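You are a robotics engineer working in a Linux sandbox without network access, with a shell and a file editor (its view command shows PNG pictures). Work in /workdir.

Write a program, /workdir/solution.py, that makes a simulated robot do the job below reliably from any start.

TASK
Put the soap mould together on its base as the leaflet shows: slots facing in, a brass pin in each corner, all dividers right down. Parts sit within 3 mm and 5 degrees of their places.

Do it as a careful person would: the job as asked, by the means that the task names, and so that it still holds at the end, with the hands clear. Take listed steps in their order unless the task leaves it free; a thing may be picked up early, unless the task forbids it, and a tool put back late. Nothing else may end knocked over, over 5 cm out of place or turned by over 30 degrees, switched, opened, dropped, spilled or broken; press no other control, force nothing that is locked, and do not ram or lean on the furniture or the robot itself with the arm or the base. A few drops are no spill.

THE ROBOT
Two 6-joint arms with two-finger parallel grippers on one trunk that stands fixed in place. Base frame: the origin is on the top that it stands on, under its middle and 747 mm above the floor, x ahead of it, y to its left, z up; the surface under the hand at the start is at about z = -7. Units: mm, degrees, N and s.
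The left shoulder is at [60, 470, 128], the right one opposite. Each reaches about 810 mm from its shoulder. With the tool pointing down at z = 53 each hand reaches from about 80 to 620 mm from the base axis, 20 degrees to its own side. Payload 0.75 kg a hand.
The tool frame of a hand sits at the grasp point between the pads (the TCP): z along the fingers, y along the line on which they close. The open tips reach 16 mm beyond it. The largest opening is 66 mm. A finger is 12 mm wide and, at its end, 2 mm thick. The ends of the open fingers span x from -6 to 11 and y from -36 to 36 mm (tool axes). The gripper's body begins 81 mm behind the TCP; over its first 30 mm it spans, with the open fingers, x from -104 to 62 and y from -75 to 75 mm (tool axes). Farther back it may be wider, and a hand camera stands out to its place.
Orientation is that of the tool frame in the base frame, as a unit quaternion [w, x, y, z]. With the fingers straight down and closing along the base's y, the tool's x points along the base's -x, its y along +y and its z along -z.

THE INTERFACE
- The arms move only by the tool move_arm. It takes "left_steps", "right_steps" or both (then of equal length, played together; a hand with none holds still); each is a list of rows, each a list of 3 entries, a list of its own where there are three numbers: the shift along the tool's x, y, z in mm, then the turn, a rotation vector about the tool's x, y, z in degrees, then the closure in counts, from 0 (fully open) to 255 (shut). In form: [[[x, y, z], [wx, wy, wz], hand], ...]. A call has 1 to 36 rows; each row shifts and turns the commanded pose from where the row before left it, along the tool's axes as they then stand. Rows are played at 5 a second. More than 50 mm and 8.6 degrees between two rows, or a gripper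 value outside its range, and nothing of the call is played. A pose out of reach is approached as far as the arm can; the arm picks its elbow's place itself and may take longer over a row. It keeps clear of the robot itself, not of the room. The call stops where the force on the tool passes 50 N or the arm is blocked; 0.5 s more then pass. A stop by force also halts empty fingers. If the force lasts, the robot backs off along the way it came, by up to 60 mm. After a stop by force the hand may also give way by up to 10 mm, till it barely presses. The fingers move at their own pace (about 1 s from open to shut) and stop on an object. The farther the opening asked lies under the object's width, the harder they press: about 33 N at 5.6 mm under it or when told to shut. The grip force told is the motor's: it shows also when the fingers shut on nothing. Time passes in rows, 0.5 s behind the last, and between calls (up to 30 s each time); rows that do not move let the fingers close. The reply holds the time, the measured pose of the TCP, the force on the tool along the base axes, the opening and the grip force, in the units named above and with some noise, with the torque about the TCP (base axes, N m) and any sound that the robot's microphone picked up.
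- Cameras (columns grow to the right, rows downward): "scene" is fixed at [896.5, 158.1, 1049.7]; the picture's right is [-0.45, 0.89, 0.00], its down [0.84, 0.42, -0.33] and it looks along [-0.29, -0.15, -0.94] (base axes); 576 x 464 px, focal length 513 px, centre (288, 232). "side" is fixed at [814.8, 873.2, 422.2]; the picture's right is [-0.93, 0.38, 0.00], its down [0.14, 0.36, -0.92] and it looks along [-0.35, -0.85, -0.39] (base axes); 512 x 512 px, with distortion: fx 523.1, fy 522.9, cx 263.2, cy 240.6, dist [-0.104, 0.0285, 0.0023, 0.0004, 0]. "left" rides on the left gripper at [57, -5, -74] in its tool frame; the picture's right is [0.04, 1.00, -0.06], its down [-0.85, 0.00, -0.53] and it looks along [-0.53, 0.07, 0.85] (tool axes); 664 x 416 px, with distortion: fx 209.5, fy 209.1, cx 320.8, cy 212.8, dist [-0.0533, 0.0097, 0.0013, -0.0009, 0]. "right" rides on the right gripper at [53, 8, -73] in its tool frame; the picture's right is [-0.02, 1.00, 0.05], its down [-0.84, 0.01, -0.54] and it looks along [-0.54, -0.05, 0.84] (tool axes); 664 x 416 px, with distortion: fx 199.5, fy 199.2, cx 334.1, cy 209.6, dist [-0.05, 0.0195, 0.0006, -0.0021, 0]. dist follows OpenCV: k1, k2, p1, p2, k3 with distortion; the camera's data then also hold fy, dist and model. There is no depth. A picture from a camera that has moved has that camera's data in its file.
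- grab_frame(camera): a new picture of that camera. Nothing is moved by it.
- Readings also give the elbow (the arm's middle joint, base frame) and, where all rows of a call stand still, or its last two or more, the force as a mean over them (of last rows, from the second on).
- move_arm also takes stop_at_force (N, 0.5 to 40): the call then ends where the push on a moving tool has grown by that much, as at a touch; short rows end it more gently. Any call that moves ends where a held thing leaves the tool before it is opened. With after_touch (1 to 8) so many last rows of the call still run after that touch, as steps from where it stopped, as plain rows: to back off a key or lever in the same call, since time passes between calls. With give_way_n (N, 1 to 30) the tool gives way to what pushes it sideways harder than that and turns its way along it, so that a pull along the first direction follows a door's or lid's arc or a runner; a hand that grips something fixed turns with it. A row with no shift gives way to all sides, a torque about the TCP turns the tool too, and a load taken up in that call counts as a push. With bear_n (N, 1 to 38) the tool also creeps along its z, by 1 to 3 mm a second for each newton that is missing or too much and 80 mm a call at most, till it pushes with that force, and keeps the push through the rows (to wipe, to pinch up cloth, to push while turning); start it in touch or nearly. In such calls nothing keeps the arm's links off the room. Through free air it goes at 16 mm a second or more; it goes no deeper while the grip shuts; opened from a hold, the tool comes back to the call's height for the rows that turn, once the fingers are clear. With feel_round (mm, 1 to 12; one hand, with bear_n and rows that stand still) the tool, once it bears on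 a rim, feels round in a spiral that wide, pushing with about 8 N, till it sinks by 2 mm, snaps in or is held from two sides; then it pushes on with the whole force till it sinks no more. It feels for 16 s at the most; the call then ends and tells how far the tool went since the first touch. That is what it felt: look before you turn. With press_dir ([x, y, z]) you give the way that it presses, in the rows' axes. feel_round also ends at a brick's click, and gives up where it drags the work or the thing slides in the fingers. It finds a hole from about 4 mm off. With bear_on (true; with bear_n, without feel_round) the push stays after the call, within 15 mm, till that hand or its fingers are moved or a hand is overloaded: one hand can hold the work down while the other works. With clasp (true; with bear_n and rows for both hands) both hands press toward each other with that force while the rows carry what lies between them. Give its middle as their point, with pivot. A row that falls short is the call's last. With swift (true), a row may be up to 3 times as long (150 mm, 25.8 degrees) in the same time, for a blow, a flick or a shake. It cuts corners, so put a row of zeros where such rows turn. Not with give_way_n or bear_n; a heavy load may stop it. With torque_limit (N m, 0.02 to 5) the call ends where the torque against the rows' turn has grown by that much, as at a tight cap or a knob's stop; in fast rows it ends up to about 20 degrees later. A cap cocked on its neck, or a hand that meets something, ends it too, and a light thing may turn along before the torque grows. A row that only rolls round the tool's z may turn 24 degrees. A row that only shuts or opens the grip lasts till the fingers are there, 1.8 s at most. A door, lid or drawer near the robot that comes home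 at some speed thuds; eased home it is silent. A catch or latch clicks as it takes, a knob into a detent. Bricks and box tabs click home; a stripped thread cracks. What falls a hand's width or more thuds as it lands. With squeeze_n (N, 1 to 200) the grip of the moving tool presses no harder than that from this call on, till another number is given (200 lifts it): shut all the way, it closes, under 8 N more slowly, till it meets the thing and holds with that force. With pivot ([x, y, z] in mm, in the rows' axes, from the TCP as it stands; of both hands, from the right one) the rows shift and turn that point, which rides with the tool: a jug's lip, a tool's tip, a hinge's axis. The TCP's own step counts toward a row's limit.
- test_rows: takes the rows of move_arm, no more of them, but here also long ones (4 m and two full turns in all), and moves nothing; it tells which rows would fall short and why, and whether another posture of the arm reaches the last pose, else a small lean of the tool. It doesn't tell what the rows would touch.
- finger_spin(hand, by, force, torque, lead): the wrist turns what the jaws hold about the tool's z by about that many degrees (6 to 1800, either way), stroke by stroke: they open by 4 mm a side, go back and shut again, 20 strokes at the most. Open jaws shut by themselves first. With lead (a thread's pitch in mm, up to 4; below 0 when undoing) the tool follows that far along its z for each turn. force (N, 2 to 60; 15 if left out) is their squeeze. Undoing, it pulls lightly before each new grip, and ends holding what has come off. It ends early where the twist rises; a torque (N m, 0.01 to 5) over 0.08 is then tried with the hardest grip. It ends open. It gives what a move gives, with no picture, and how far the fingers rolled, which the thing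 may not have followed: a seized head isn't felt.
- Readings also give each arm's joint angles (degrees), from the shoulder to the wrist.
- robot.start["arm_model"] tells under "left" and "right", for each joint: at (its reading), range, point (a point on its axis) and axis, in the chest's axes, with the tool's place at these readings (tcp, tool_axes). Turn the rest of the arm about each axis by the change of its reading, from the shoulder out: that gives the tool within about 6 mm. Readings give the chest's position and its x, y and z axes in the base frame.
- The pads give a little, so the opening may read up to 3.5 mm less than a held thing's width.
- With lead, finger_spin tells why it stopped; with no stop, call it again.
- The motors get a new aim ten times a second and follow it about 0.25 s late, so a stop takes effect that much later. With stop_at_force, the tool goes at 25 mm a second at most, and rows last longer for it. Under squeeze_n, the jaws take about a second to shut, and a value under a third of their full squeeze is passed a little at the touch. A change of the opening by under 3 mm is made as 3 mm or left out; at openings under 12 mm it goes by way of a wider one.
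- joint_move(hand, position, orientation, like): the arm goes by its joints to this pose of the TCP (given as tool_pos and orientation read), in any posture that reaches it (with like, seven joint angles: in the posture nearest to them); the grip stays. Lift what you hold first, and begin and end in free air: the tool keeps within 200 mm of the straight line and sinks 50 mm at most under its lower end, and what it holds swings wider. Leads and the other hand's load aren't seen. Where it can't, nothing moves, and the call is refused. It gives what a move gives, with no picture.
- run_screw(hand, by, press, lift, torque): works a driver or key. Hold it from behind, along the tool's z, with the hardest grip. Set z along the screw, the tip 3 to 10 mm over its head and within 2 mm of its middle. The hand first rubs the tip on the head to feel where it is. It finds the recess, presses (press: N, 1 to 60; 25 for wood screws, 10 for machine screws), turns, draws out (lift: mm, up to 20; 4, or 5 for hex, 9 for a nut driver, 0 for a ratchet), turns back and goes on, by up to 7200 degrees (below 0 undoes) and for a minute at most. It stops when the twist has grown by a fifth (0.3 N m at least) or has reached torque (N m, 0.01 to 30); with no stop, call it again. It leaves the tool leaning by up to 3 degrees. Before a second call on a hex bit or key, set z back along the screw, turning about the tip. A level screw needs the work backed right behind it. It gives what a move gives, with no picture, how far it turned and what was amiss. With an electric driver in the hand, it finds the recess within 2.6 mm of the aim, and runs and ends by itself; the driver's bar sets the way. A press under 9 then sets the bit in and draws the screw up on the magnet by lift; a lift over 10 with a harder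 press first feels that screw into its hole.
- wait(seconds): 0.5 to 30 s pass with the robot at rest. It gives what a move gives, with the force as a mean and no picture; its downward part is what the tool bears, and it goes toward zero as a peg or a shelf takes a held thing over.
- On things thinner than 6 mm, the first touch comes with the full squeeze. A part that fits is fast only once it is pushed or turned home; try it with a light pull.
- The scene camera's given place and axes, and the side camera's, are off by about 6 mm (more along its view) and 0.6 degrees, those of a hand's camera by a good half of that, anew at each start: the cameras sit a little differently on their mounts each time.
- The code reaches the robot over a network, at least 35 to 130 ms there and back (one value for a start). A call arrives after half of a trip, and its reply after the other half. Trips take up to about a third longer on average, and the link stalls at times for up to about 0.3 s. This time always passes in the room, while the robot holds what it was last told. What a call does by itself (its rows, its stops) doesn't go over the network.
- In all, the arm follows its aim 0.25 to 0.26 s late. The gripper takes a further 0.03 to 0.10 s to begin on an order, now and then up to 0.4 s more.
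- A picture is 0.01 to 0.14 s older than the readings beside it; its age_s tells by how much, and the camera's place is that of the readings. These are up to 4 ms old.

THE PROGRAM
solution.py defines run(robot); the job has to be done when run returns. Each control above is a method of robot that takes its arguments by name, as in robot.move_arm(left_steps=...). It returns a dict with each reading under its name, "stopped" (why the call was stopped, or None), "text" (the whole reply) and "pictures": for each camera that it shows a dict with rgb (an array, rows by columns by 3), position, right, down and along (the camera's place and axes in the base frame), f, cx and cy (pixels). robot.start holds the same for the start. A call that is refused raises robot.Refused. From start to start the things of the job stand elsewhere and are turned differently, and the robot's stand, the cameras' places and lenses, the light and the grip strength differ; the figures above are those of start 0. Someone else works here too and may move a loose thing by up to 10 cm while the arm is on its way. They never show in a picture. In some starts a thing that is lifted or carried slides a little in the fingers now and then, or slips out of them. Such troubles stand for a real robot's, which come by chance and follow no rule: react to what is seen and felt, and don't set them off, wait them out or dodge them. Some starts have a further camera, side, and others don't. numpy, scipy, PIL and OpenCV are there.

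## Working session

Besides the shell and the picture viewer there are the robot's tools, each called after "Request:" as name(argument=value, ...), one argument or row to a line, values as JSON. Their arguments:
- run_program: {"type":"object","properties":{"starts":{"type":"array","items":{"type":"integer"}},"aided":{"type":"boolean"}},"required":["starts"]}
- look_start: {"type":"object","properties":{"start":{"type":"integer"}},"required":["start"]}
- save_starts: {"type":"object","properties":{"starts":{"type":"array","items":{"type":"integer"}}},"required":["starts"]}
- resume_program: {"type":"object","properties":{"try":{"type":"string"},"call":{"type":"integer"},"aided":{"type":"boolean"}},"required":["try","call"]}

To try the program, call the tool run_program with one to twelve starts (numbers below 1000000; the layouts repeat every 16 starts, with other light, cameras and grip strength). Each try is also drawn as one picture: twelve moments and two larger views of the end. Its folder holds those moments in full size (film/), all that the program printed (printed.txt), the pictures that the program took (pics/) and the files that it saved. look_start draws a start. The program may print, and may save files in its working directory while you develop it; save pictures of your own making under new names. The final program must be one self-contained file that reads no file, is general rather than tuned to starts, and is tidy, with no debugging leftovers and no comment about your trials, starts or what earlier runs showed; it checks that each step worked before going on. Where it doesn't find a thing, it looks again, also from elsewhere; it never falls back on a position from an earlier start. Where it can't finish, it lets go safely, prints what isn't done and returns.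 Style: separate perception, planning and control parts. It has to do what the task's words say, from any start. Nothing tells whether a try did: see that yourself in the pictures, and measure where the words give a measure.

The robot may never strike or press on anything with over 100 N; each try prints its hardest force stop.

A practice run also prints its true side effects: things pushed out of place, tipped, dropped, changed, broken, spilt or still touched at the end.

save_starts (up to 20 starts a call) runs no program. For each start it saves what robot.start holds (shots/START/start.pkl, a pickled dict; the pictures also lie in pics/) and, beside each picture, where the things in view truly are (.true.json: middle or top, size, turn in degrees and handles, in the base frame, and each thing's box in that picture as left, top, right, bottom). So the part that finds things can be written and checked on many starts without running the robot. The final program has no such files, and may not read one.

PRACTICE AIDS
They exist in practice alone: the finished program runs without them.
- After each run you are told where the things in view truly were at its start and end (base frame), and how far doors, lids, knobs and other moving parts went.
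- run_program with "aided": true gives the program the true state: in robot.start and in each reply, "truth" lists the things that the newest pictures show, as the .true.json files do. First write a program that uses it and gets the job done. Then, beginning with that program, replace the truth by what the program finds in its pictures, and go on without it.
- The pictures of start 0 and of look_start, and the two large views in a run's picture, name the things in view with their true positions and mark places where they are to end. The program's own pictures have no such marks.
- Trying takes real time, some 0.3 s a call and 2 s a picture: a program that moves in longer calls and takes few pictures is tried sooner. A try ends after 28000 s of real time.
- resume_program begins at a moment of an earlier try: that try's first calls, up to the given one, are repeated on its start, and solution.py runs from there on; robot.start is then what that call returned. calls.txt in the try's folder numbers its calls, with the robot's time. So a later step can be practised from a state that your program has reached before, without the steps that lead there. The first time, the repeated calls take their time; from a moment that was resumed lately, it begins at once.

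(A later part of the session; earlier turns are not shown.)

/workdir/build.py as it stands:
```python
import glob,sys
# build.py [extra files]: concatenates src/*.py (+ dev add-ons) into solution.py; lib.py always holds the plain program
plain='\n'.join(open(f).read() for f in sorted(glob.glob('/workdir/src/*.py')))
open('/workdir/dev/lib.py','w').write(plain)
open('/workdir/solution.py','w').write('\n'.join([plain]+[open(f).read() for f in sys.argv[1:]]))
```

Request:
run_program(
  starts=[83,88,97,106,108,110,111,132],
)

```text
start 83: the program ran to its end; ended at 1415 s after 780 calls; force stops 0; side effects: none; picture: runs/039_start83/film.png
truly, at the start (base frame, mm): soap mould base middle [499.0, 31.0, 10.0], turned 158.0 degrees; long mould wall middle [496.0, -335.0, 24.0], turned -5.0 degrees; short mould wall middle [507.0, -200.0, 24.0], turned -5.0 degrees; long mould wall middle [500.0, -290.0, 24.0], turned -5.0 degrees; short mould wall middle [511.0, -154.0, 24.0], turned -5.0 degrees; long divider middle [504.0, -245.0, 22.0], turned -5.0 degrees; cross divider middle [331.0, 296.0, 31.0], turned 120.0 degrees; brass corner pin middle [585.0, 269.0, -3.0], turned -78.0 degrees; cross divider middle [370.0, 313.0, 31.0], turned 99.0 degrees; brass corner pin middle [513.0, 316.0, 36.0], turned 82.0 degrees; cross divider middle [411.0, 320.0, 31.0], turned -80.0 degrees; brass corner pin middle [505.0, 362.0, 36.0], turned 100.0 degrees; cross divider middle [441.0, 319.0, 31.0], turned -78.0 degrees; brass corner pin middle [496.0, 406.0, 36.0], turned 46.0 degrees; divider board middle [421.0, 322.0, 10.0], turned 100.0 degrees; soap mould leaflet middle [178.0, -103.0, 124.0], turned 94.0 degrees
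truly, at the end (base frame, mm): soap mould base middle [465.0, 45.0, 10.0], turned 158.0 degrees; long mould wall middle [438.0, -20.0, 44.0], turned -22.0 degrees; short mould wall middle [359.0, 88.0, 44.0], turned -112.0 degrees; long mould wall middle [491.0, 109.0, 44.0], turned 158.0 degrees; short mould wall middle [571.0, 2.0, 44.0], turned 68.0 degrees; long divider middle [465.0, 45.0, 47.0], turned 158.0 degrees; cross divider middle [405.0, 69.0, 55.0], turned 68.0 degrees; brass corner pin middle [545.0, -63.0, 47.0], turned -158.0 degrees; cross divider middle [523.0, 21.0, 55.0], turned 68.0 degrees; brass corner pin middle [597.0, 67.0, 47.0], turned -63.0 degrees; cross divider middle [484.0, 36.0, 55.0], turned 68.0 degrees; brass corner pin middle [333.0, 23.0, 47.0], turned 158.0 degrees; cross divider middle [445.0, 53.0, 55.0], turned -112.0 degrees; brass corner pin middle [386.0, 153.0, 47.0], turned 147.0 degrees; divider board middle [419.0, 322.0, 10.0], turned 100.0 degrees
The mould is assembled.

start 88: the program ran to its end; ended at 1455 s after 755 calls; force stops 0; side effects: none; picture: runs/039_start88/film.png
truly, at the start (base frame, mm): soap mould base middle [508.0, 128.0, 16.0], turned 156.0 degrees; long mould wall middle [484.0, -270.0, 30.0], turned -8.0 degrees; short mould wall middle [504.0, -135.0, 30.0], turned -8.0 degrees; long mould wall middle [491.0, -225.0, 30.0], turned -8.0 degrees; short mould wall middle [510.0, -90.0, 30.0], turned -8.0 degrees; long divider middle [497.0, -180.0, 28.0], turned -8.0 degrees; cross divider middle [310.0, 411.0, 37.0], turned -62.0 degrees; brass corner pin middle [545.0, 335.0, 3.0], turned 107.0 degrees; cross divider middle [366.0, 415.0, 37.0], turned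 -80.0 degrees; brass corner pin middle [494.0, 416.0, 42.0], turned 99.0 degrees; cross divider middle [394.0, 424.0, 37.0], turned -81.0 degrees; brass corner pin middle [489.0, 462.0, 42.0], turned 99.0 degrees; cross divider middle [430.0, 441.0, 37.0], turned -88.0 degrees; brass corner pin middle [483.0, 510.0, 42.0], turned 99.0 degrees; mould wall board middle [497.0, -180.0, 10.0], turned 82.0 degrees; soap mould leaflet middle [173.0, 63.0, 130.0], turned 94.0 degrees
truly, at the end (base frame, mm): soap mould base middle [471.0, 138.0, 16.0], turned 173.0 degrees; long mould wall middle [463.0, 68.0, 50.0], turned -7.0 degrees; short mould wall middle [585.0, 125.0, 50.0], turned 83.0 degrees; long mould wall middle [480.0, 208.0, 50.0], turned 173.0 degrees; short mould wall middle [358.0, 151.0, 50.0], turned -97.0 degrees; long divider middle [471.0, 137.0, 53.0], turned 173.0 degrees; cross divider middle [408.0, 145.0, 61.0], turned 84.0 degrees; brass corner pin middle [576.0, 55.0, 53.0], turned -137.0 degrees; cross divider middle [450.0, 140.0, 61.0], turned 83.0 degrees; brass corner pin middle [366.0, 221.0, 53.0], turned -55.0 degrees; cross divider middle [535.0, 130.0, 61.0], turned 83.0 degrees; brass corner pin middle [349.0, 82.0, 53.0], turned 64.0 degrees; cross divider middle [493.0, 135.0, 61.0], turned 83.0 degrees; brass corner pin middle [593.0, 195.0, 53.0], turned 42.0 degrees; divider board middle [401.0, 425.0, 16.0], turned 98.0 degrees
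Looking again: the right arm stopped: stopped in row 10 (right hand): the held thing left the tool; the commanded pose is now the measured one.
The mould is assembled.

start 97: the program ran to its end; ended at 1344 s after 754 calls; force stops 0; side effects: none; picture: runs/039_start97/film.png
truly, at the start (base frame, mm): soap mould base middle [540.0, 11.0, 18.0], turned 99.0 degrees; long mould wall middle [548.0, -380.0, 32.0], turned 18.0 degrees; short mould wall middle [506.0, -248.0, 32.0], turned 18.0 degrees; long mould wall middle [534.0, -336.0, 32.0], turned 18.0 degrees; short mould wall middle [492.0, -204.0, 32.0], turned 18.0 degrees; long divider middle [520.0, -292.0, 30.0], turned 18.0 degrees; cross divider middle [373.0, 298.0, 38.0], turned -67.0 degrees; brass corner pin middle [645.0, 253.0, 4.0], turned -35.0 degrees; cross divider middle [416.0, 300.0, 38.0], turned -87.0 degrees; brass corner pin middle [561.0, 284.0, 44.0], turned 93.0 degrees; cross divider middle [459.0, 303.0, 38.0], turned -87.0 degrees; brass corner pin middle [559.0, 332.0, 44.0], turned 93.0 degrees; cross divider middle [502.0, 305.0, 38.0], turned -87.0 degrees; brass corner pin middle [519.0, 444.0, 4.0], turned -95.0 degrees; soap mould leaflet middle [208.0, -8.0, 131.0], turned 79.0 degrees; divider board middle [469.0, 303.0, 18.0], turned 93.0 degrees
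truly, at the end (base frame, mm): soap mould base middle [507.0, 24.0, 18.0], turned 80.0 degrees; long mould wall middle [577.0, 12.0, 52.0], turned 80.0 degrees; short mould wall middle [487.0, -91.0, 52.0], turned -10.0 degrees; long mould wall middle [436.0, 36.0, 52.0], turned -100.0 degrees; short mould wall middle [527.0, 139.0, 52.0], turned 170.0 degrees; long divider middle [507.0, 24.0, 54.0], turned 80.0 degrees; cross divider middle [518.0, 88.0, 63.0], turned 170.0 degrees; brass corner pin middle [557.0, -102.0, 54.0], turned 82.0 degrees; cross divider middle [510.0, 45.0, 63.0], turned -10.0 degrees; brass corner pin middle [597.0, 127.0, 54.0], turned 86.0 degrees; cross divider middle [497.0, -40.0, 63.0], turned 171.0 degrees; brass corner pin middle [456.0, 151.0, 54.0], turned 49.0 degrees; cross divider middle [504.0, 3.0, 63.0], turned -9.0 degrees; brass corner pin middle [416.0, -78.0, 54.0], turned -56.0 degrees; divider board middle [466.0, 303.0, 18.0], turned 93.0 degrees
The mould is assembled.

start 106: the program ran to its end; ended at 1496 s after 802 calls; force stops 0; side effects: none; picture: runs/039_start106/film.png
truly, at the start (base frame, mm): soap mould base middle [500.0, -179.0, 17.0], turned -111.0 degrees; long mould wall middle [360.0, -539.0, 31.0], turned -16.0 degrees; short mould wall middle [397.0, -407.0, 31.0], turned -16.0 degrees; long mould wall middle [373.0, -495.0, 31.0], turned -16.0 degrees; short mould wall middle [410.0, -363.0, 31.0], turned -16.0 degrees; long divider middle [385.0, -451.0, 29.0], turned -16.0 degrees; cross divider middle [427.0, 107.0, 38.0], turned 91.0 degrees; brass corner pin middle [614.0, 39.0, 43.0], turned 91.0 degrees; cross divider middle [470.0, 108.0, 38.0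], turned 91.0 degrees; brass corner pin middle [613.0, 86.0, 43.0], turned 91.0 degrees; cross divider middle [513.0, 108.0, 38.0], turned 91.0 degrees; brass corner pin middle [612.0, 134.0, 43.0], turned 91.0 degrees; cross divider middle [554.0, 106.0, 38.0], turned 91.0 degrees; brass corner pin middle [568.0, 134.0, 37.0], turned -67.0 degrees; soap mould leaflet middle [180.0, -60.0, 131.0], turned 75.0 degrees; mould wall board middle [385.0, -451.0, 10.0], turned 74.0 degrees
truly, at the end (base frame, mm): soap mould base middle [500.0, -179.0, 17.0], turned -111.0 degrees; long mould wall middle [565.0, -204.0, 51.0], turned 69.0 degrees; short mould wall middle [459.0, -286.0, 51.0], turned -21.0 degrees; long mould wall middle [434.0, -154.0, 51.0], turned -111.0 degrees; short mould wall middle [541.0, -71.0, 51.0], turned 159.0 degrees; long divider middle [500.0, -179.0, 54.0], turned 69.0 degrees; cross divider middle [523.0, -119.0, 62.0], turned -21.0 degrees; brass corner pin middle [606.0, -96.0, 54.0], turned 69.0 degrees; cross divider middle [508.0, -159.0, 62.0], turned -21.0 degrees; brass corner pin middle [524.0, -311.0, 54.0], turned -153.0 degrees; cross divider middle [477.0, -239.0, 62.0], turned -21.0 degrees; brass corner pin middle [393.0, -260.0, 54.0], turned -155.0 degrees; cross divider middle [492.0, -199.0, 62.0], turned -21.0 degrees; brass corner pin middle [475.0, -46.0, 54.0], turned -45.0 degrees; mould wall board middle [385.0, -451.0, 10.0], turned 74.0 degrees
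Looking again: the long wall is not seen where it should be.
The mould is assembled.

start 108: the program ran to its end; ended at 1479 s after 796 calls; force stops 0; side effects: none; picture: runs/039_start108/film.png
truly, at the start (base frame, mm): soap mould base middle [511.0, 98.0, 15.0], turned 3.0 degrees; long mould wall middle [487.0, -334.0, 31.0], turned -26.0 degrees; short mould wall middle [555.0, -199.0, 31.0], turned -27.0 degrees; long mould wall middle [510.0, -289.0, 31.0], turned -27.0 degrees; short mould wall middle [578.0, -155.0, 31.0], turned -27.0 degrees; long divider middle [532.0, -244.0, 28.0], turned -26.0 degrees; cross divider middle [341.0, 350.0, 38.0], turned -86.0 degrees; brass corner pin middle [585.0, 278.0, 14.0], turned 2.0 degrees; cross divider middle [404.0, 352.0, 38.0], turned -90.0 degrees; brass corner pin middle [561.0, 326.0, 44.0], turned 90.0 degrees; cross divider middle [451.0, 352.0, 38.0], turned -90.0 degrees; brass corner pin middle [561.0, 378.0, 44.0], turned 90.0 degrees; cross divider middle [498.0, 352.0, 38.0], turned 107.0 degrees; brass corner pin middle [535.0, 456.0, 9.0], turned -29.0 degrees; divider board middle [462.0, 352.0, 15.0], turned 90.0 degrees; soap mould leaflet middle [181.0, -44.0, 127.0], turned 95.0 degrees
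truly, at the end (base frame, mm): soap mould base middle [486.0, 80.0, 15.0], turned 17.0 degrees; long mould wall middle [464.0, 154.0, 53.0], turned -163.0 degrees; short mould wall middle [608.0, 116.0, 53.0], turned 107.0 degrees; long mould wall middle [509.0, 5.0, 53.0], turned 17.0 degrees; short mould wall middle [364.0, 42.0, 53.0], turned -73.0 degrees; long divider middle [486.0, 79.0, 56.0], turned -163.0 degrees; cross divider middle [419.0, 59.0, 65.0], turned -73.0 degrees; brass corner pin middle [630.0, 41.0, 56.0], turned -121.0 degrees; cross divider middle [510.0, 86.0, 65.0], turned -73.0 degrees; brass corner pin middle [585.0, 191.0, 56.0], turned -3.0 degrees; cross divider middle [555.0, 99.0, 65.0], turned -73.0 degrees; brass corner pin middle [342.0, 117.0, 56.0], turned 62.0 degrees; cross divider middle [464.0, 72.0, 65.0], turned 107.0 degrees; brass corner pin middle [387.0, -32.0, 56.0], turned 43.0 degrees; divider board middle [462.0, 352.0, 15.0], turned 90.0 degrees
Looking again: the base is not seen where it should be.
The mould is assembled.

start 110: the simulator could not run this start; take another

start 111: the program ran to its end; ended at 1424 s after 782 calls; force stops 0; side effects: none; picture: runs/039_start111/film.png
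truly, at the start (base frame, mm): soap mould base middle [492.0, 89.0, 11.0], turned -179.0 degrees; long mould wall middle [510.0, -345.0, 26.0], turned -1.0 degrees; short mould wall middle [514.0, -196.0, 26.0], turned -1.0 degrees; long mould wall middle [511.0, -295.0, 26.0], turned -1.0 degrees; short mould wall middle [515.0, -146.0, 26.0], turned -1.0 degrees; long divider middle [513.0, -245.0, 24.0], turned -1.0 degrees; cross divider middle [314.0, 366.0, 33.0], turned -95.0 degrees; brass corner pin middle [565.0, 323.0, -3.0], turned 177.0 degrees; cross divider middle [360.0, 360.0, 33.0], turned -95.0 degrees; brass corner pin middle [524.0, 354.0, 39.0], turned 92.0 degrees; cross divider middle [414.0, 377.0, 33.0], turned -88.0 degrees; brass corner pin middle [522.0, 406.0, 39.0], turned 92.0 degrees; cross divider middle [458.0, 359.0, 33.0], turned -113.0 degrees; brass corner pin middle [520.0, 458.0, 39.0], turned 92.0 degrees; soap mould leaflet middle [175.0, 36.0, 123.0], turned 91.0 degrees; divider board middle [424.0, 377.0, 11.0], turned 92.0 degrees
truly, at the end (base frame, mm): soap mould base middle [463.0, 60.0, 11.0], turned -160.0 degrees; long mould wall middle [438.0, 132.0, 48.0], turned -160.0 degrees; short mould wall middle [345.0, 18.0, 48.0], turned -70.0 degrees; long mould wall middle [489.0, -12.0, 48.0], turned 20.0 degrees; short mould wall middle [582.0, 102.0, 48.0], turned 110.0 degrees; long divider middle [464.0, 60.0, 51.0], turned 20.0 degrees; cross divider middle [397.0, 37.0, 60.0], turned 110.0 degrees; brass corner pin middle [607.0, 30.0, 51.0], turned 57.0 degrees; cross divider middle [530.0, 84.0, 60.0], turned 109.0 degrees; brass corner pin middle [556.0, 175.0, 51.0], turned -110.0 degrees; cross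 divider middle [486.0, 68.0, 60.0], turned -71.0 degrees; brass corner pin middle [320.0, 90.0, 51.0], turned -172.0 degrees; cross divider middle [442.0, 52.0, 60.0], turned 110.0 degrees; brass corner pin middle [372.0, -54.0, 51.0], turned -54.0 degrees; divider board middle [422.0, 378.0, 11.0], turned 92.0 degrees
The mould is assembled.

start 132: the program ran to its end; ended at 1259 s after 713 calls; force stops 0; side effects: none; picture: runs/039_start132/film.png
truly, at the start (base frame, mm): soap mould base middle [459.0, -43.0, 12.0], turned 109.0 degrees; long mould wall middle [441.0, -492.0, 27.0], turned -12.0 degrees; short mould wall middle [482.0, -348.0, 27.0], turned -12.0 degrees; long mould wall middle [452.0, -444.0, 27.0], turned -12.0 degrees; short mould wall middle [483.0, -298.0, 27.0], turned -12.0 degrees; long divider middle [453.0, -388.0, 25.0], turned -5.0 degrees; cross divider middle [372.0, 270.0, 34.0], turned -90.0 degrees; brass corner pin middle [611.0, 168.0, 21.0], turned 97.0 degrees; cross divider middle [448.0, 238.0, 34.0], turned 81.0 degrees; brass corner pin middle [588.0, 223.0, 40.0], turned 39.0 degrees; cross divider middle [480.0, 256.0, 34.0], turned -93.0 degrees; brass corner pin middle [589.0, 277.0, 40.0], turned 87.0 degrees; cross divider middle [533.0, 249.0, 34.0], turned -86.0 degrees; brass corner pin middle [552.0, 353.0, 6.0], turned -136.0 degrees; soap mould leaflet middle [164.0, -91.0, 123.0], turned 85.0 degrees; mould wall board middle [462.0, -395.0, 4.0], turned 78.0 degrees
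truly, at the end (base frame, mm): soap mould base middle [433.0, -13.0, 12.0], turned 92.0 degrees; long mould wall middle [510.0, -10.0, 49.0], turned 92.0 degrees; short mould wall middle [428.0, 113.0, 49.0], turned -178.0 degrees; long mould wall middle [356.0, -16.0, 49.0], turned -87.0 degrees; short mould wall middle [439.0, -138.0, 49.0], turned 3.0 degrees; long divider middle [434.0, -14.0, 52.0], turned 93.0 degrees; cross divider middle [431.0, 57.0, 61.0], turned 2.0 degrees; brass corner pin middle [505.0, 116.0, 52.0], turned 158.0 degrees; cross divider middle [433.0, 10.0, 61.0], turned 2.0 degrees; brass corner pin middle [362.0, -142.0, 52.0], turned 35.0 degrees; cross divider middle [437.0, -84.0, 61.0], turned -178.0 degrees; brass corner pin middle [351.0, 109.0, 52.0], turned 172.0 degrees; cross divider middle [435.0, -37.0, 61.0], turned 2.0 degrees; brass corner pin middle [516.0, -135.0, 52.0], turned 119.0 degrees; mould wall board middle [460.0, -394.0, 4.0], turned 78.0 degrees
The mould is assembled.
```

```bash
cd /workdir; cat dev/chk.py | head -30; python dev/chk.py <<'EOF'
83: 465 45 10 158, 438 -20 44 -22, 359 88 44 -112, 491 109 44 158, 571 2 44 68, 465 45 47 158, 405 69 55 68, 545 -63 47 -158, 523 21 55 68, 597 67 47 -63, 484 36 55 68, 333 23 47 158, 445 53 55 -112, 386 153 47 147
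88: 471 138 16 173, 463 68 50 -7, 585 125 50 83, 480 208 50 173, 358 151 50 -97, 471 137 53 173, 408 145 61 84, 576 55 53 -137, 450 140 61 83, 366 221 53 -55, 535 130 61 83, 349 82 53 64, 493 135 61 83, 593 195 53 42
97: 507 24 18 80, 577 12 52 80, 487 -91 52 -10, 436 36 52 -100, 527 139 52 170, 507 24 54 80, 518 88 63 170, 557 -102 54 82, 510 45 63 -10, 597 127 54 86, 497 -40 63 171, 456 151 54 49, 504 3 63 -9, 416 -78 54 -56
106: 500 -179 17 -111, 565 -204 51 69, 459 -286 51 -21, 434 -154 51 -111, 541 -71 51 159, 500 -179 54 69, 523 -119 62 -21, 606 -96 54 69, 508 -159 62 -21, 524 -311 54 -153, 477 -239 62 -21, 393 -260 54 -155, 492 -199 62 -21, 475 -46 54 -45
108: 486 80 15 17, 464 154 53 -163, 608 116 53 107, 509 5 53 17, 364 42 53 -73, 486 79 56 -163, 419 59 65 -73, 630 41 56 -121, 510 86 65 -73, 585 191 56 -3, 555 99 65 -73, 342 117 56 62, 464 72 65 107, 387 -32 56 43
111: 463 60 11 -160, 438 132 48 -160, 345 18 48 -70, 489 -12 48 20, 582 102 48 110, 464 60 51 20, 397 37 60 110, 607 30 51 57, 530 84 60 109, 556 175 51 -110, 486 68 60 -71, 320 90 51 -172, 442 52 60 110, 372 -54 51 -54
132: 433 -13 12 92, 510 -10 49 92, 428 113 49 -178, 356 -16 49 -87, 439 -138 49 3, 434 -14 52 93, 431 57 61 2, 505 116 52 158, 433 10 61 2, 362 -142 52 35, 437 -84 61 -178, 351 109 52 172, 435 -37 61 2, 516 -135 52 119
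EOF
```

```text
# stdin lines: start: then groups "x y z yaw" in the reply's order (base, LW, SW, LW, SW, LD, then CD,pin x4)
import sys,numpy as np
order='B LW SW LW SW LD CD P CD P CD P CD P'.split()
seats={'LW':[(0,-74,0),(0,74,180)],'SW':[(121,0,90),(-121,0,-90)],'LD':[(0,0,0)],'CD':[(x*45.2,0,90) for x in(-1.5,-.5,.5,1.5)],'P':[(x,y,0) for x in(-121,121) for y in(-74,74)]}
Z={'LW':35.7,'SW':35.7,'LD':38.2,'CD':47.3,'P':38.2}
for line in sys.stdin:
    if not line.strip(): continue
    n,r=line.split(':'); a=np.array([g.split() for g in r.split(',')],float); assert len(a)==14
    t=np.radians(a[0,3]); R=np.array([[np.cos(t),np.sin(t)],[-np.sin(t),np.cos(t)]])
    p=(a[:,:2]-a[0,:2])@R.T; s=np.mean([np.hypot(*p[i]) for i in range(14) if order[i]=='P'])/np.hypot(121,74)
    d=[];z=[];w=[];used=set()
    for i in range(1,14):
        k=order[i]; j=int(np.argmin([np.hypot(*(p[i]-s*np.array(q[:2]))) for q in seats[k]])); q=seats[k][j]; used.add((k,j))
        d.append(np.hypot(*(p[i]-s*np.array(q[:2])))); z.append(a[i,2]-a[0,2]-Z[k]*s)
        per=360 if k in('LW','SW') else 180
        if k!='P': w.append(abs((a[i,3]-a[0,3]-q[2]+per/2)%per-per/2))
    print(n,f'scale {s:.3f} seats {len(used)}/13 beside<={max(d):.1f} height {min(z):+.1f}..{max(z):+.1f} turn<={max(w):.0f}')
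83 scale 0.945 seats 13/13 beside<=1.4 height +0.3..+0.9 turn<=0
88 scale 0.946 seats 13/13 beside<=1.5 height +0.2..+0.9 turn<=1
97 scale 0.962 seats 13/13 beside<=1.4 height -0.8..-0.4 turn<=1
106 scale 0.949 seats 13/13 beside<=1.2 height +0.1..+0.8 turn<=0
108 scale 1.051 seats 13/13 beside<=2.0 height +0.3..+0.9 turn<=0
111 scale 1.035 seats 13/13 beside<=1.6 height +0.1..+0.5 turn<=1
132 scale 1.039 seats 13/13 beside<=2.0 height -0.2..+0.3 turn<=1
```

View /workdir/runs/039_start88/film.png

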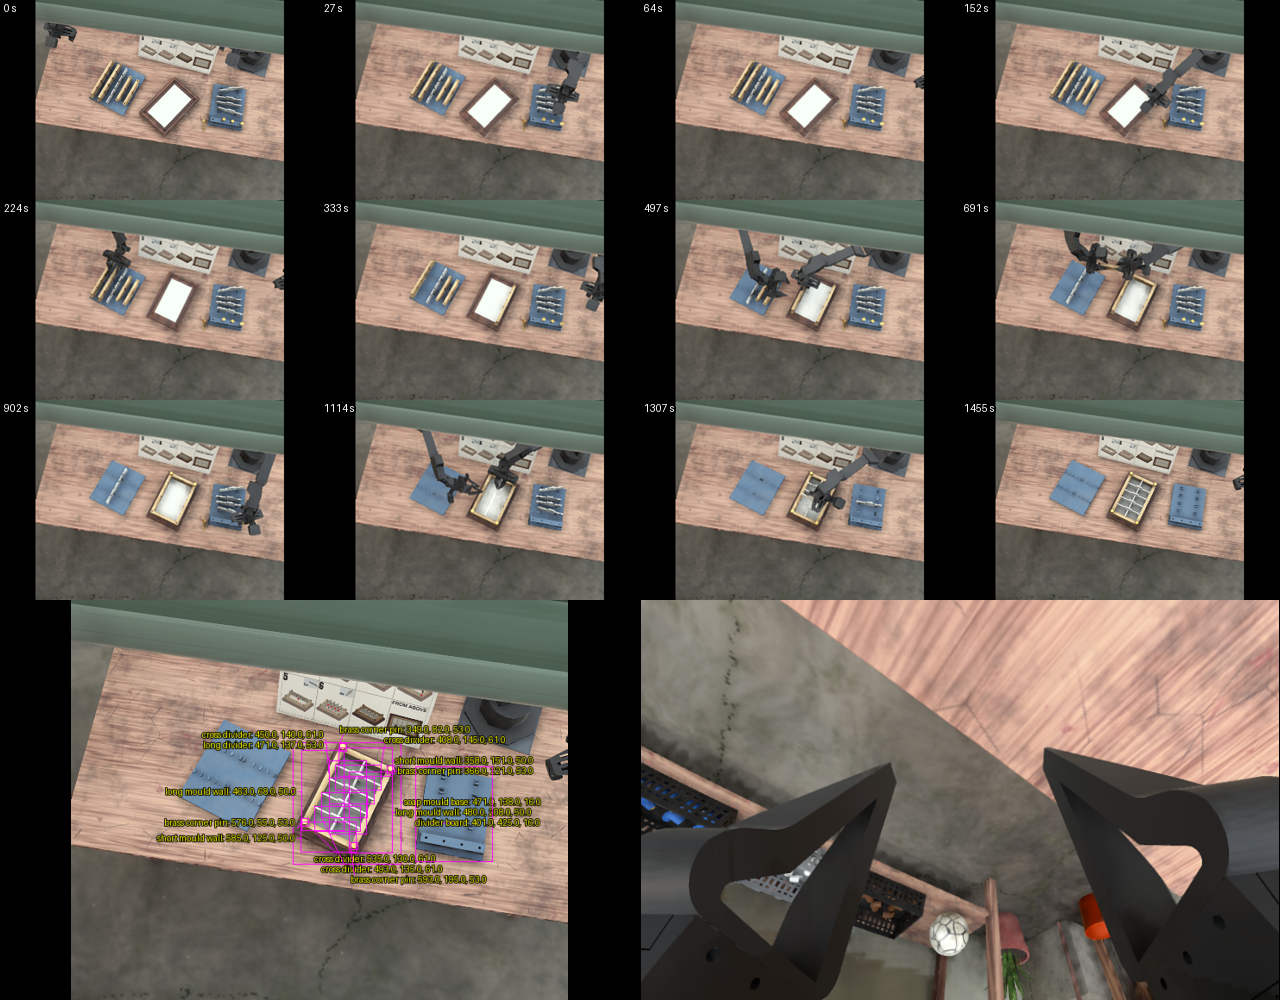

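```bash
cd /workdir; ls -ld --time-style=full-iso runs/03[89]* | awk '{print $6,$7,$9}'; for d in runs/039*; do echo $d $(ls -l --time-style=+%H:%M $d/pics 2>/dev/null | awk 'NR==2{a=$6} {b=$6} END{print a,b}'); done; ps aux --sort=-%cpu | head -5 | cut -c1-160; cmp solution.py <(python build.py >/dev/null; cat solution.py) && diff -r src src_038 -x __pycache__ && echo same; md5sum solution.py
```

```text
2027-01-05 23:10:10.873139883 runs/039_start106
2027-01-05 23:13:32.581147256 runs/039_start108
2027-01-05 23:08:49.441136907 runs/039_start111
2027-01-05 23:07:57.357135004 runs/039_start132
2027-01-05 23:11:14.541142210 runs/039_start83
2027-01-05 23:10:47.865141235 runs/039_start88
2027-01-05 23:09:20.337138036 runs/039_start97
runs/039_start106 00:00 00:00
runs/039_start108 00:00 00:00
runs/039_start111 00:00 00:00
runs/039_start132 00:00 00:00
runs/039_start83 00:00 00:00
runs/039_start88 00:00 00:00
runs/039_start97 00:00 00:00
USER       PID %CPU %MEM    VSZ   RSS TTY      STAT START   TIME COMMAND
root         1  0.4  0.4  69828 16864 ?        S<Ll Jan04  10:09 /process_api --firecracker-init --addr 0.0.0.0:2024 --max-ws-buffer-size 32768 --block-local-co
root        43  0.0  0.0      0     0 ?        SN   Jan04   0:40 [khugepaged]
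root        51  0.0  0.0      0     0 ?        S    Jan04   0:33 [kswapd0]
same
3a5adf36c34bfa71526abb8d8432ef21  solution.py
```

Request:
save_starts(
  starts=[135,137,146,149],
)

```text
shots/135: start.pkl, pics/000_scene.true.json, pics/000_right.true.json, pics/000_left.true.json, pics/000_side.true.json
shots/137: start.pkl, pics/000_scene.true.json, pics/000_right.true.json, pics/000_left.true.json, pics/000_side.true.json
shots/146: start.pkl, pics/000_scene.true.json, pics/000_right.true.json, pics/000_left.true.json, pics/000_side.true.json
shots/149: start.pkl, pics/000_scene.true.json, pics/000_right.true.json, pics/000_left.true.json, pics/000_side.true.json
```

Request:
run_program(
  starts=[135,137,139,141,146,149,102,112],
)

```text
start 135: the program ran to its end; ended at 1425 s after 721 calls; force stops 0; side effects: none; picture: runs/041_start135/film.png
truly, at the start (base frame, mm): soap mould base middle [526.0, 68.0, 18.0], turned -159.0 degrees; long mould wall middle [570.0, -316.0, 33.0], turned 1.0 degrees; short mould wall middle [568.0, -173.0, 33.0], turned 1.0 degrees; long mould wall middle [569.0, -268.0, 33.0], turned 1.0 degrees; short mould wall middle [568.0, -126.0, 33.0], turned 1.0 degrees; long divider middle [553.0, -217.0, 30.0], turned 8.0 degrees; cross divider middle [310.0, 321.0, 39.0], turned -82.0 degrees; brass corner pin middle [543.0, 258.0, 27.0], turned 43.0 degrees; cross divider middle [391.0, 322.0, 39.0], turned -86.0 degrees; brass corner pin middle [522.0, 332.0, 45.0], turned 101.0 degrees; cross divider middle [431.0, 332.0, 39.0], turned -76.0 degrees; brass corner pin middle [485.0, 399.0, 16.0], turned -170.0 degrees; cross divider middle [475.0, 342.0, 39.0], turned -78.0 degrees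; brass corner pin middle [493.0, 446.0, 18.0], turned 106.0 degrees; divider board middle [425.0, 339.0, 18.0], turned 101.0 degrees; soap mould leaflet middle [199.0, 23.0, 131.0], turned 106.0 degrees
truly, at the end (base frame, mm): soap mould base middle [492.0, 82.0, 18.0], turned -159.0 degrees; long mould wall middle [519.0, 13.0, 54.0], turned 21.0 degrees; short mould wall middle [604.0, 125.0, 54.0], turned 111.0 degrees; long mould wall middle [466.0, 151.0, 54.0], turned -159.0 degrees; short mould wall middle [380.0, 39.0, 54.0], turned -69.0 degrees; long divider middle [493.0, 82.0, 56.0], turned -159.0 degrees; cross divider middle [472.0, 74.0, 65.0], turned 111.0 degrees; brass corner pin middle [354.0, 107.0, 56.0], turned 168.0 degrees; cross divider middle [430.0, 58.0, 65.0], turned 111.0 degrees; brass corner pin middle [577.0, 194.0, 56.0], turned -79.0 degrees; cross divider middle [556.0, 106.0, 65.0], turned 111.0 degrees; brass corner pin middle [631.0, 56.0, 56.0], turned 58.0 degrees; cross divider middle [514.0, 90.0, 65.0], turned 111.0 degrees; brass corner pin middle [407.0, -30.0, 56.0], turned 175.0 degrees; divider board middle [426.0, 339.0, 18.0], turned 101.0 degrees
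Looking again: the pin is not seen where it should be.
The mould is assembled.

start 137: the program ran to its end; ended at 1233 s after 724 calls; force stops 0; side effects: none; picture: runs/041_start137/film.png
truly, at the start (base frame, mm): soap mould base middle [448.0, 0.0, 15.0], turned 87.0 degrees; long mould wall middle [435.0, -391.0, 29.0], turned -7.0 degrees; short mould wall middle [442.0, -253.0, 29.0], turned -6.0 degrees; long mould wall middle [432.0, -344.0, 29.0], turned -6.0 degrees; short mould wall middle [447.0, -207.0, 29.0], turned -6.0 degrees; long divider middle [437.0, -304.0, 27.0], turned -13.0 degrees; cross divider middle [417.0, 338.0, 35.0], turned -102.0 degrees; brass corner pin middle [681.0, 230.0, 1.0], turned -5.0 degrees; cross divider middle [453.0, 326.0, 35.0], turned -114.0 degrees; brass corner pin middle [601.0, 244.0, 41.0], turned 35.0 degrees; cross divider middle [509.0, 293.0, 35.0], turned 75.0 degrees; brass corner pin middle [590.0, 280.0, 13.0], turned 157.0 degrees; cross divider middle [549.0, 283.0, 35.0], turned 75.0 degrees; brass corner pin middle [624.0, 337.0, 41.0], turned 75.0 degrees; soap mould leaflet middle [187.0, -29.0, 128.0], turned 86.0 degrees; mould wall board middle [437.0, -298.0, 8.0], turned 84.0 degrees
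truly, at the end (base frame, mm): soap mould base middle [432.0, 28.0, 15.0], turned 76.0 degrees; long mould wall middle [502.0, 11.0, 49.0], turned 76.0 degrees; short mould wall middle [461.0, 141.0, 49.0], turned 166.0 degrees; long mould wall middle [363.0, 44.0, 49.0], turned -104.0 degrees; short mould wall middle [406.0, -86.0, 49.0], turned -14.0 degrees; long divider middle [433.0, 28.0, 52.0], turned 76.0 degrees; cross divider middle [438.0, 48.0, 60.0], turned -14.0 degrees; brass corner pin middle [336.0, -68.0, 52.0], turned 98.0 degrees; cross divider middle [449.0, 91.0, 60.0], turned -13.0 degrees; brass corner pin middle [392.0, 157.0, 52.0], turned -48.0 degrees; cross divider middle [428.0, 7.0, 60.0], turned -13.0 degrees; brass corner pin middle [474.0, -102.0, 52.0], turned -3.0 degrees; cross divider middle [417.0, -36.0, 60.0], turned -13.0 degrees; brass corner pin middle [530.0, 124.0, 52.0], turned 121.0 degrees; mould wall board middle [437.0, -299.0, 8.0], turned 84.0 degrees
The mould is assembled.

start 139: the program ran to its end; ended at 1442 s after 820 calls; force stops 0; side effects: none; picture: runs/041_start139/film.png
truly, at the start (base frame, mm): soap mould base middle [495.0, -72.0, 18.0], turned 0.0 degrees; long mould wall middle [506.0, -453.0, 32.0], turned 6.0 degrees; short mould wall middle [491.0, -317.0, 32.0], turned 6.0 degrees; long mould wall middle [501.0, -408.0, 32.0], turned 6.0 degrees; short mould wall middle [487.0, -271.0, 32.0], turned 6.0 degrees; long divider middle [489.0, -376.0, 30.0], turned 6.0 degrees; cross divider middle [442.0, 220.0, 38.0], turned -97.0 degrees; brass corner pin middle [639.0, 99.0, 12.0], turned -51.0 degrees; cross divider middle [485.0, 215.0, 38.0], turned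 -97.0 degrees; brass corner pin middle [624.0, 176.0, 44.0], turned 83.0 degrees; cross divider middle [527.0, 210.0, 38.0], turned -97.0 degrees; brass corner pin middle [630.0, 221.0, 44.0], turned 157.0 degrees; cross divider middle [550.0, 219.0, 38.0], turned 81.0 degrees; brass corner pin middle [720.0, 270.0, 5.0], turned -78.0 degrees; soap mould leaflet middle [193.0, -84.0, 131.0], turned 79.0 degrees; mould wall board middle [496.0, -362.0, 11.0], turned 96.0 degrees
truly, at the end (base frame, mm): soap mould base middle [457.0, -66.0, 18.0], turned -5.0 degrees; long mould wall middle [464.0, 5.0, 52.0], turned 175.0 degrees; short mould wall middle [342.0, -55.0, 52.0], turned -95.0 degrees; long mould wall middle [450.0, -136.0, 52.0], turned -5.0 degrees; short mould wall middle [572.0, -76.0, 52.0], turned 85.0 degrees; long divider middle [457.0, -65.0, 54.0], turned 175.0 degrees; cross divider middle [435.0, -64.0, 63.0], turned -95.0 degrees; brass corner pin middle [565.0, -147.0, 54.0], turned -117.0 degrees; cross divider middle [521.0, -72.0, 63.0], turned -95.0 degrees; brass corner pin middle [578.0, -6.0, 54.0], turned 3.0 degrees; cross divider middle [479.0, -67.0, 63.0], turned -96.0 degrees; brass corner pin middle [349.0, 15.0, 54.0], turned 135.0 degrees; cross divider middle [392.0, -60.0, 63.0], turned 85.0 degrees; brass corner pin middle [335.0, -126.0, 54.0], turned -47.0 degrees; mould wall board middle [496.0, -362.0, 11.0], turned 96.0 degrees
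Looking again: the pin is not seen where it should be.
The mould is assembled.

start 141: the program ran to its end; ended at 1298 s after 720 calls; force stops 0; side effects: none; picture: runs/041_start141/film.png
truly, at the start (base frame, mm): soap mould base middle [511.0, -71.0, 16.0], turned -23.0 degrees; long mould wall middle [446.0, -449.0, 31.0], turned -8.0 degrees; short mould wall middle [466.0, -302.0, 31.0], turned -8.0 degrees; long mould wall middle [452.0, -400.0, 31.0], turned -8.0 degrees; short mould wall middle [472.0, -253.0, 31.0], turned -7.0 degrees; long divider middle [459.0, -351.0, 29.0], turned -8.0 degrees; cross divider middle [439.0, 230.0, 38.0], turned -84.0 degrees; brass corner pin middle [536.0, 97.0, 2.0], turned 25.0 degrees; cross divider middle [479.0, 227.0, 38.0], turned -91.0 degrees; brass corner pin middle [649.0, 190.0, 44.0], turned 102.0 degrees; cross divider middle [511.0, 227.0, 38.0], turned -89.0 degrees; brass corner pin middle [633.0, 251.0, 44.0], turned 129.0 degrees; cross divider middle [572.0, 225.0, 38.0], turned 111.0 degrees; brass corner pin middle [634.0, 302.0, 44.0], turned 89.0 degrees; soap mould leaflet middle [178.0, 20.0, 128.0], turned 78.0 degrees; mould wall board middle [459.0, -351.0, 9.0], turned 82.0 degrees
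truly, at the end (base frame, mm): soap mould base middle [475.0, -71.0, 16.0], turned -12.0 degrees; long mould wall middle [492.0, 4.0, 53.0], turned 168.0 degrees; short mould wall middle [353.0, -44.0, 53.0], turned -102.0 degrees; long mould wall middle [459.0, -146.0, 53.0], turned -12.0 degrees; short mould wall middle [597.0, -97.0, 53.0], turned 78.0 degrees; long divider middle [475.0, -71.0, 56.0], turned -12.0 degrees; cross divider middle [453.0, -67.0, 65.0], turned -102.0 degrees; brass corner pin middle [581.0, -173.0, 56.0], turned -161.0 degrees; cross divider middle [499.0, -76.0, 65.0], turned -102.0 degrees; brass corner pin middle [369.0, 31.0, 56.0], turned 152.0 degrees; cross divider middle [407.0, -56.0, 65.0], turned -102.0 degrees; brass corner pin middle [613.0, -23.0, 56.0], turned 158.0 degrees; cross divider middle [544.0, -86.0, 65.0], turned 78.0 degrees; brass corner pin middle [337.0, -119.0, 56.0], turned -52.0 degrees; mould wall board middle [459.0, -351.0, 9.0], turned 82.0 degrees
The mould is assembled.

start 146: the program ran to its end; ended at 1533 s after 857 calls; force stops 0; side effects: none; picture: runs/041_start146/film.png
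truly, at the start (base frame, mm): soap mould base middle [494.0, -83.0, 21.0], turned -103.0 degrees; long mould wall middle [442.0, -486.0, 37.0], turned -12.0 degrees; short mould wall middle [474.0, -335.0, 37.0], turned -12.0 degrees; long mould wall middle [452.0, -436.0, 37.0], turned -12.0 degrees; short mould wall middle [485.0, -285.0, 37.0], turned -12.0 degrees; long divider middle [463.0, -385.0, 34.0], turned -12.0 degrees; cross divider middle [432.0, 252.0, 44.0], turned -105.0 degrees; brass corner pin middle [566.0, 113.0, 16.0], turned 134.0 degrees; cross divider middle [466.0, 255.0, 44.0], turned -102.0 degrees; brass corner pin middle [625.0, 172.0, 50.0], turned 75.0 degrees; cross divider middle [525.0, 227.0, 44.0], turned -105.0 degrees; brass corner pin middle [618.0, 235.0, 19.0], turned -13.0 degrees; cross divider middle [578.0, 215.0, 44.0], turned -112.0 degrees; brass corner pin middle [625.0, 300.0, 16.0], turned 159.0 degrees; soap mould leaflet middle [182.0, 5.0, 132.0], turned 71.0 degrees; mould wall board middle [463.0, -385.0, 13.0], turned 78.0 degrees
truly, at the end (base frame, mm): soap mould base middle [554.0, -88.0, 21.0], turned -94.0 degrees; long mould wall middle [633.0, -94.0, 59.0], turned 86.0 degrees; short mould wall middle [564.0, 42.0, 59.0], turned 176.0 degrees; long mould wall middle [475.0, -82.0, 59.0], turned -94.0 degrees; short mould wall middle [545.0, -217.0, 59.0], turned -4.0 degrees; long divider middle [554.0, -88.0, 62.0], turned -94.0 degrees; cross divider middle [560.0, -15.0, 72.0], turned 176.0 degrees; brass corner pin middle [466.0, -211.0, 62.0], turned -178.0 degrees; cross divider middle [549.0, -160.0, 72.0], turned 176.0 degrees; brass corner pin middle [484.0, 47.0, 62.0], turned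 48.0 degrees; cross divider middle [556.0, -64.0, 72.0], turned 176.0 degrees; brass corner pin middle [625.0, -223.0, 62.0], turned -98.0 degrees; cross divider middle [553.0, -112.0, 72.0], turned 176.0 degrees; brass corner pin middle [643.0, 36.0, 62.0], turned 53.0 degrees; mould wall board middle [462.0, -387.0, 13.0], turned 78.0 degrees
Looking again: the base is not seen where it should be.
The mould is assembled.

start 149: the program ran to its end; ended at 1198 s after 651 calls; force stops 0; side effects: none; picture: runs/041_start149/film.png
truly, at the start (base frame, mm): soap mould base middle [487.0, 45.0, 15.0], turned 7.0 degrees; long mould wall middle [471.0, -346.0, 30.0], turned 11.0 degrees; short mould wall middle [445.0, -207.0, 30.0], turned 11.0 degrees; long mould wall middle [462.0, -299.0, 30.0], turned 11.0 degrees; short mould wall middle [436.0, -161.0, 30.0], turned 11.0 degrees; long divider middle [454.0, -253.0, 28.0], turned 11.0 degrees; cross divider middle [377.0, 343.0, 37.0], turned 83.0 degrees; brass corner pin middle [546.0, 209.0, 9.0], turned 46.0 degrees; cross divider middle [437.0, 332.0, 37.0], turned 65.0 degrees; brass corner pin middle [573.0, 280.0, 42.0], turned 83.0 degrees; cross divider middle [485.0, 314.0, 37.0], turned -97.0 degrees; brass corner pin middle [533.0, 339.0, 14.0], turned 16.0 degrees; cross divider middle [518.0, 311.0, 37.0], turned -97.0 degrees; brass corner pin middle [536.0, 410.0, 9.0], turned -113.0 degrees; soap mould leaflet middle [177.0, -1.0, 129.0], turned 90.0 degrees; divider board middle [483.0, 315.0, 15.0], turned 83.0 degrees
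truly, at the end (base frame, mm): soap mould base middle [475.0, 10.0, 15.0], turned 25.0 degrees; long mould wall middle [507.0, -56.0, 51.0], turned 25.0 degrees; short mould wall middle [368.0, -41.0, 51.0], turned -65.0 degrees; long mould wall middle [445.0, 75.0, 51.0], turned -154.0 degrees; short mould wall middle [582.0, 61.0, 51.0], turned 115.0 degrees; long divider middle [476.0, 10.0, 53.0], turned 25.0 degrees; cross divider middle [456.0, 0.0, 62.0], turned -65.0 degrees; brass corner pin middle [399.0, -107.0, 53.0], turned -178.0 degrees; cross divider middle [536.0, 38.0, 62.0], turned 115.0 degrees; brass corner pin middle [337.0, 24.0, 53.0], turned -26.0 degrees; cross divider middle [416.0, -19.0, 62.0], turned -64.0 degrees; brass corner pin middle [551.0, 127.0, 53.0], turned 66.0 degrees; cross divider middle [496.0, 19.0, 62.0], turned 115.0 degrees; brass corner pin middle [614.0, -5.0, 53.0], turned -43.0 degrees; divider board middle [483.0, 315.0, 15.0], turned 83.0 degrees
The mould is assembled.

start 102: the program ran to its end; ended at 1470 s after 814 calls; force stops 0; side effects: none; picture: runs/041_start102/film.png
truly, at the start (base frame, mm): soap mould base middle [507.0, -58.0, 13.0], turned 60.0 degrees; long mould wall middle [434.0, -461.0, 28.0], turned -13.0 degrees; short mould wall middle [467.0, -319.0, 28.0], turned 168.0 degrees; long mould wall middle [445.0, -414.0, 28.0], turned -13.0 degrees; short mould wall middle [478.0, -272.0, 28.0], turned -13.0 degrees; long divider middle [456.0, -366.0, 26.0], turned -13.0 degrees; cross divider middle [418.0, 258.0, 35.0], turned -102.0 degrees; brass corner pin middle [640.0, 113.0, 0.0], turned -97.0 degrees; cross divider middle [476.0, 246.0,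 35.0], turned -100.0 degrees; brass corner pin middle [621.0, 193.0, 41.0], turned 79.0 degrees; cross divider middle [503.0, 244.0, 35.0], turned -101.0 degrees; brass corner pin middle [630.0, 243.0, 41.0], turned 79.0 degrees; cross divider middle [566.0, 229.0, 35.0], turned -101.0 degrees; brass corner pin middle [612.0, 382.0, 0.0], turned -137.0 degrees; soap mould leaflet middle [159.0, -53.0, 126.0], turned 81.0 degrees; mould wall board middle [456.0, -366.0, 6.0], turned 77.0 degrees
truly, at the end (base frame, mm): soap mould base middle [466.0, -43.0, 13.0], turned 41.0 degrees; long mould wall middle [515.0, -101.0, 50.0], turned 41.0 degrees; short mould wall middle [559.0, 36.0, 50.0], turned 131.0 degrees; long mould wall middle [417.0, 13.0, 50.0], turned -139.0 degrees; short mould wall middle [373.0, -123.0, 50.0], turned -50.0 degrees; long divider middle [466.0, -44.0, 52.0], turned 41.0 degrees; cross divider middle [483.0, -29.0, 61.0], turned 131.0 degrees; brass corner pin middle [608.0, -21.0, 52.0], turned -35.0 degrees; cross divider middle [449.0, -59.0, 61.0], turned -49.0 degrees; brass corner pin middle [324.0, -66.0, 52.0], turned -48.0 degrees; cross divider middle [518.0, 1.0, 61.0], turned 131.0 degrees; brass corner pin middle [510.0, 93.0, 52.0], turned 0.0 degrees; cross divider middle [413.0, -88.0, 61.0], turned -49.0 degrees; brass corner pin middle [422.0, -180.0, 52.0], turned 83.0 degrees; mould wall board middle [456.0, -366.0, 6.0], turned 77.0 degrees
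Looking again: the base is not seen where it should be.
Looking again: the left arm cannot go straight there.
The mould is assembled.

start 112: the program ran to its end; ended at 1639 s after 904 calls; force stops 0; side effects: none; picture: runs/041_start112/film.png
truly, at the start (base frame, mm): soap mould base middle [542.0, -18.0, 15.0], turned 31.0 degrees; long mould wall middle [552.0, -437.0, 31.0], turned 19.0 degrees; short mould wall middle [502.0, -291.0, 31.0], turned 19.0 degrees; long mould wall middle [535.0, -388.0, 31.0], turned 19.0 degrees; short mould wall middle [486.0, -242.0, 31.0], turned 19.0 degrees; long divider middle [519.0, -339.0, 28.0], turned 19.0 degrees; cross divider middle [324.0, 297.0, 38.0], turned -87.0 degrees; brass corner pin middle [611.0, 219.0, 0.0], turned -145.0 degrees; cross divider middle [390.0, 293.0, 38.0], turned -86.0 degrees; brass corner pin middle [553.0, 277.0, 44.0], turned 94.0 degrees; cross divider middle [438.0, 296.0, 38.0], turned -86.0 degrees; brass corner pin middle [549.0, 331.0, 44.0], turned 94.0 degrees; cross divider middle [487.0, 300.0, 38.0], turned -86.0 degrees; brass corner pin middle [551.0, 409.0, 7.0], turned 56.0 degrees; soap mould leaflet middle [203.0, -33.0, 126.0], turned 104.0 degrees; mould wall board middle [519.0, -339.0, 7.0], turned 109.0 degrees
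truly, at the end (base frame, mm): soap mould base middle [509.0, -3.0, 15.0], turned 36.0 degrees; long mould wall middle [556.0, -67.0, 53.0], turned 36.0 degrees; short mould wall middle [404.0, -80.0, 53.0], turned -54.0 degrees; long mould wall middle [462.0, 61.0, 53.0], turned -144.0 degrees; short mould wall middle [613.0, 73.0, 53.0], turned 126.0 degrees; long divider middle [509.0, -3.0, 56.0], turned 36.0 degrees; cross divider middle [450.0, -46.0, 66.0], turned 127.0 degrees; brass corner pin middle [661.0, 9.0, 56.0], turned 50.0 degrees; cross divider middle [568.0, 39.0, 66.0], turned -54.0 degrees; brass corner pin middle [356.0, -16.0, 56.0], turned 0.0 degrees; cross divider middle [530.0, 11.0, 66.0], turned 126.0 degrees; brass corner pin middle [566.0, 138.0, 56.0], turned -34.0 degrees; cross divider middle [489.0, -18.0, 66.0], turned -54.0 degrees; brass corner pin middle [451.0, -144.0, 56.0], turned -71.0 degrees; mould wall board middle [519.0, -340.0, 7.0], turned 109.0 degrees; divider board middle [447.0, 297.0, 15.0], turned 93.0 degrees
Looking again: the long divider has turned in the fingers.
Looking again: the long divider does not go in.
The mould is assembled.
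```

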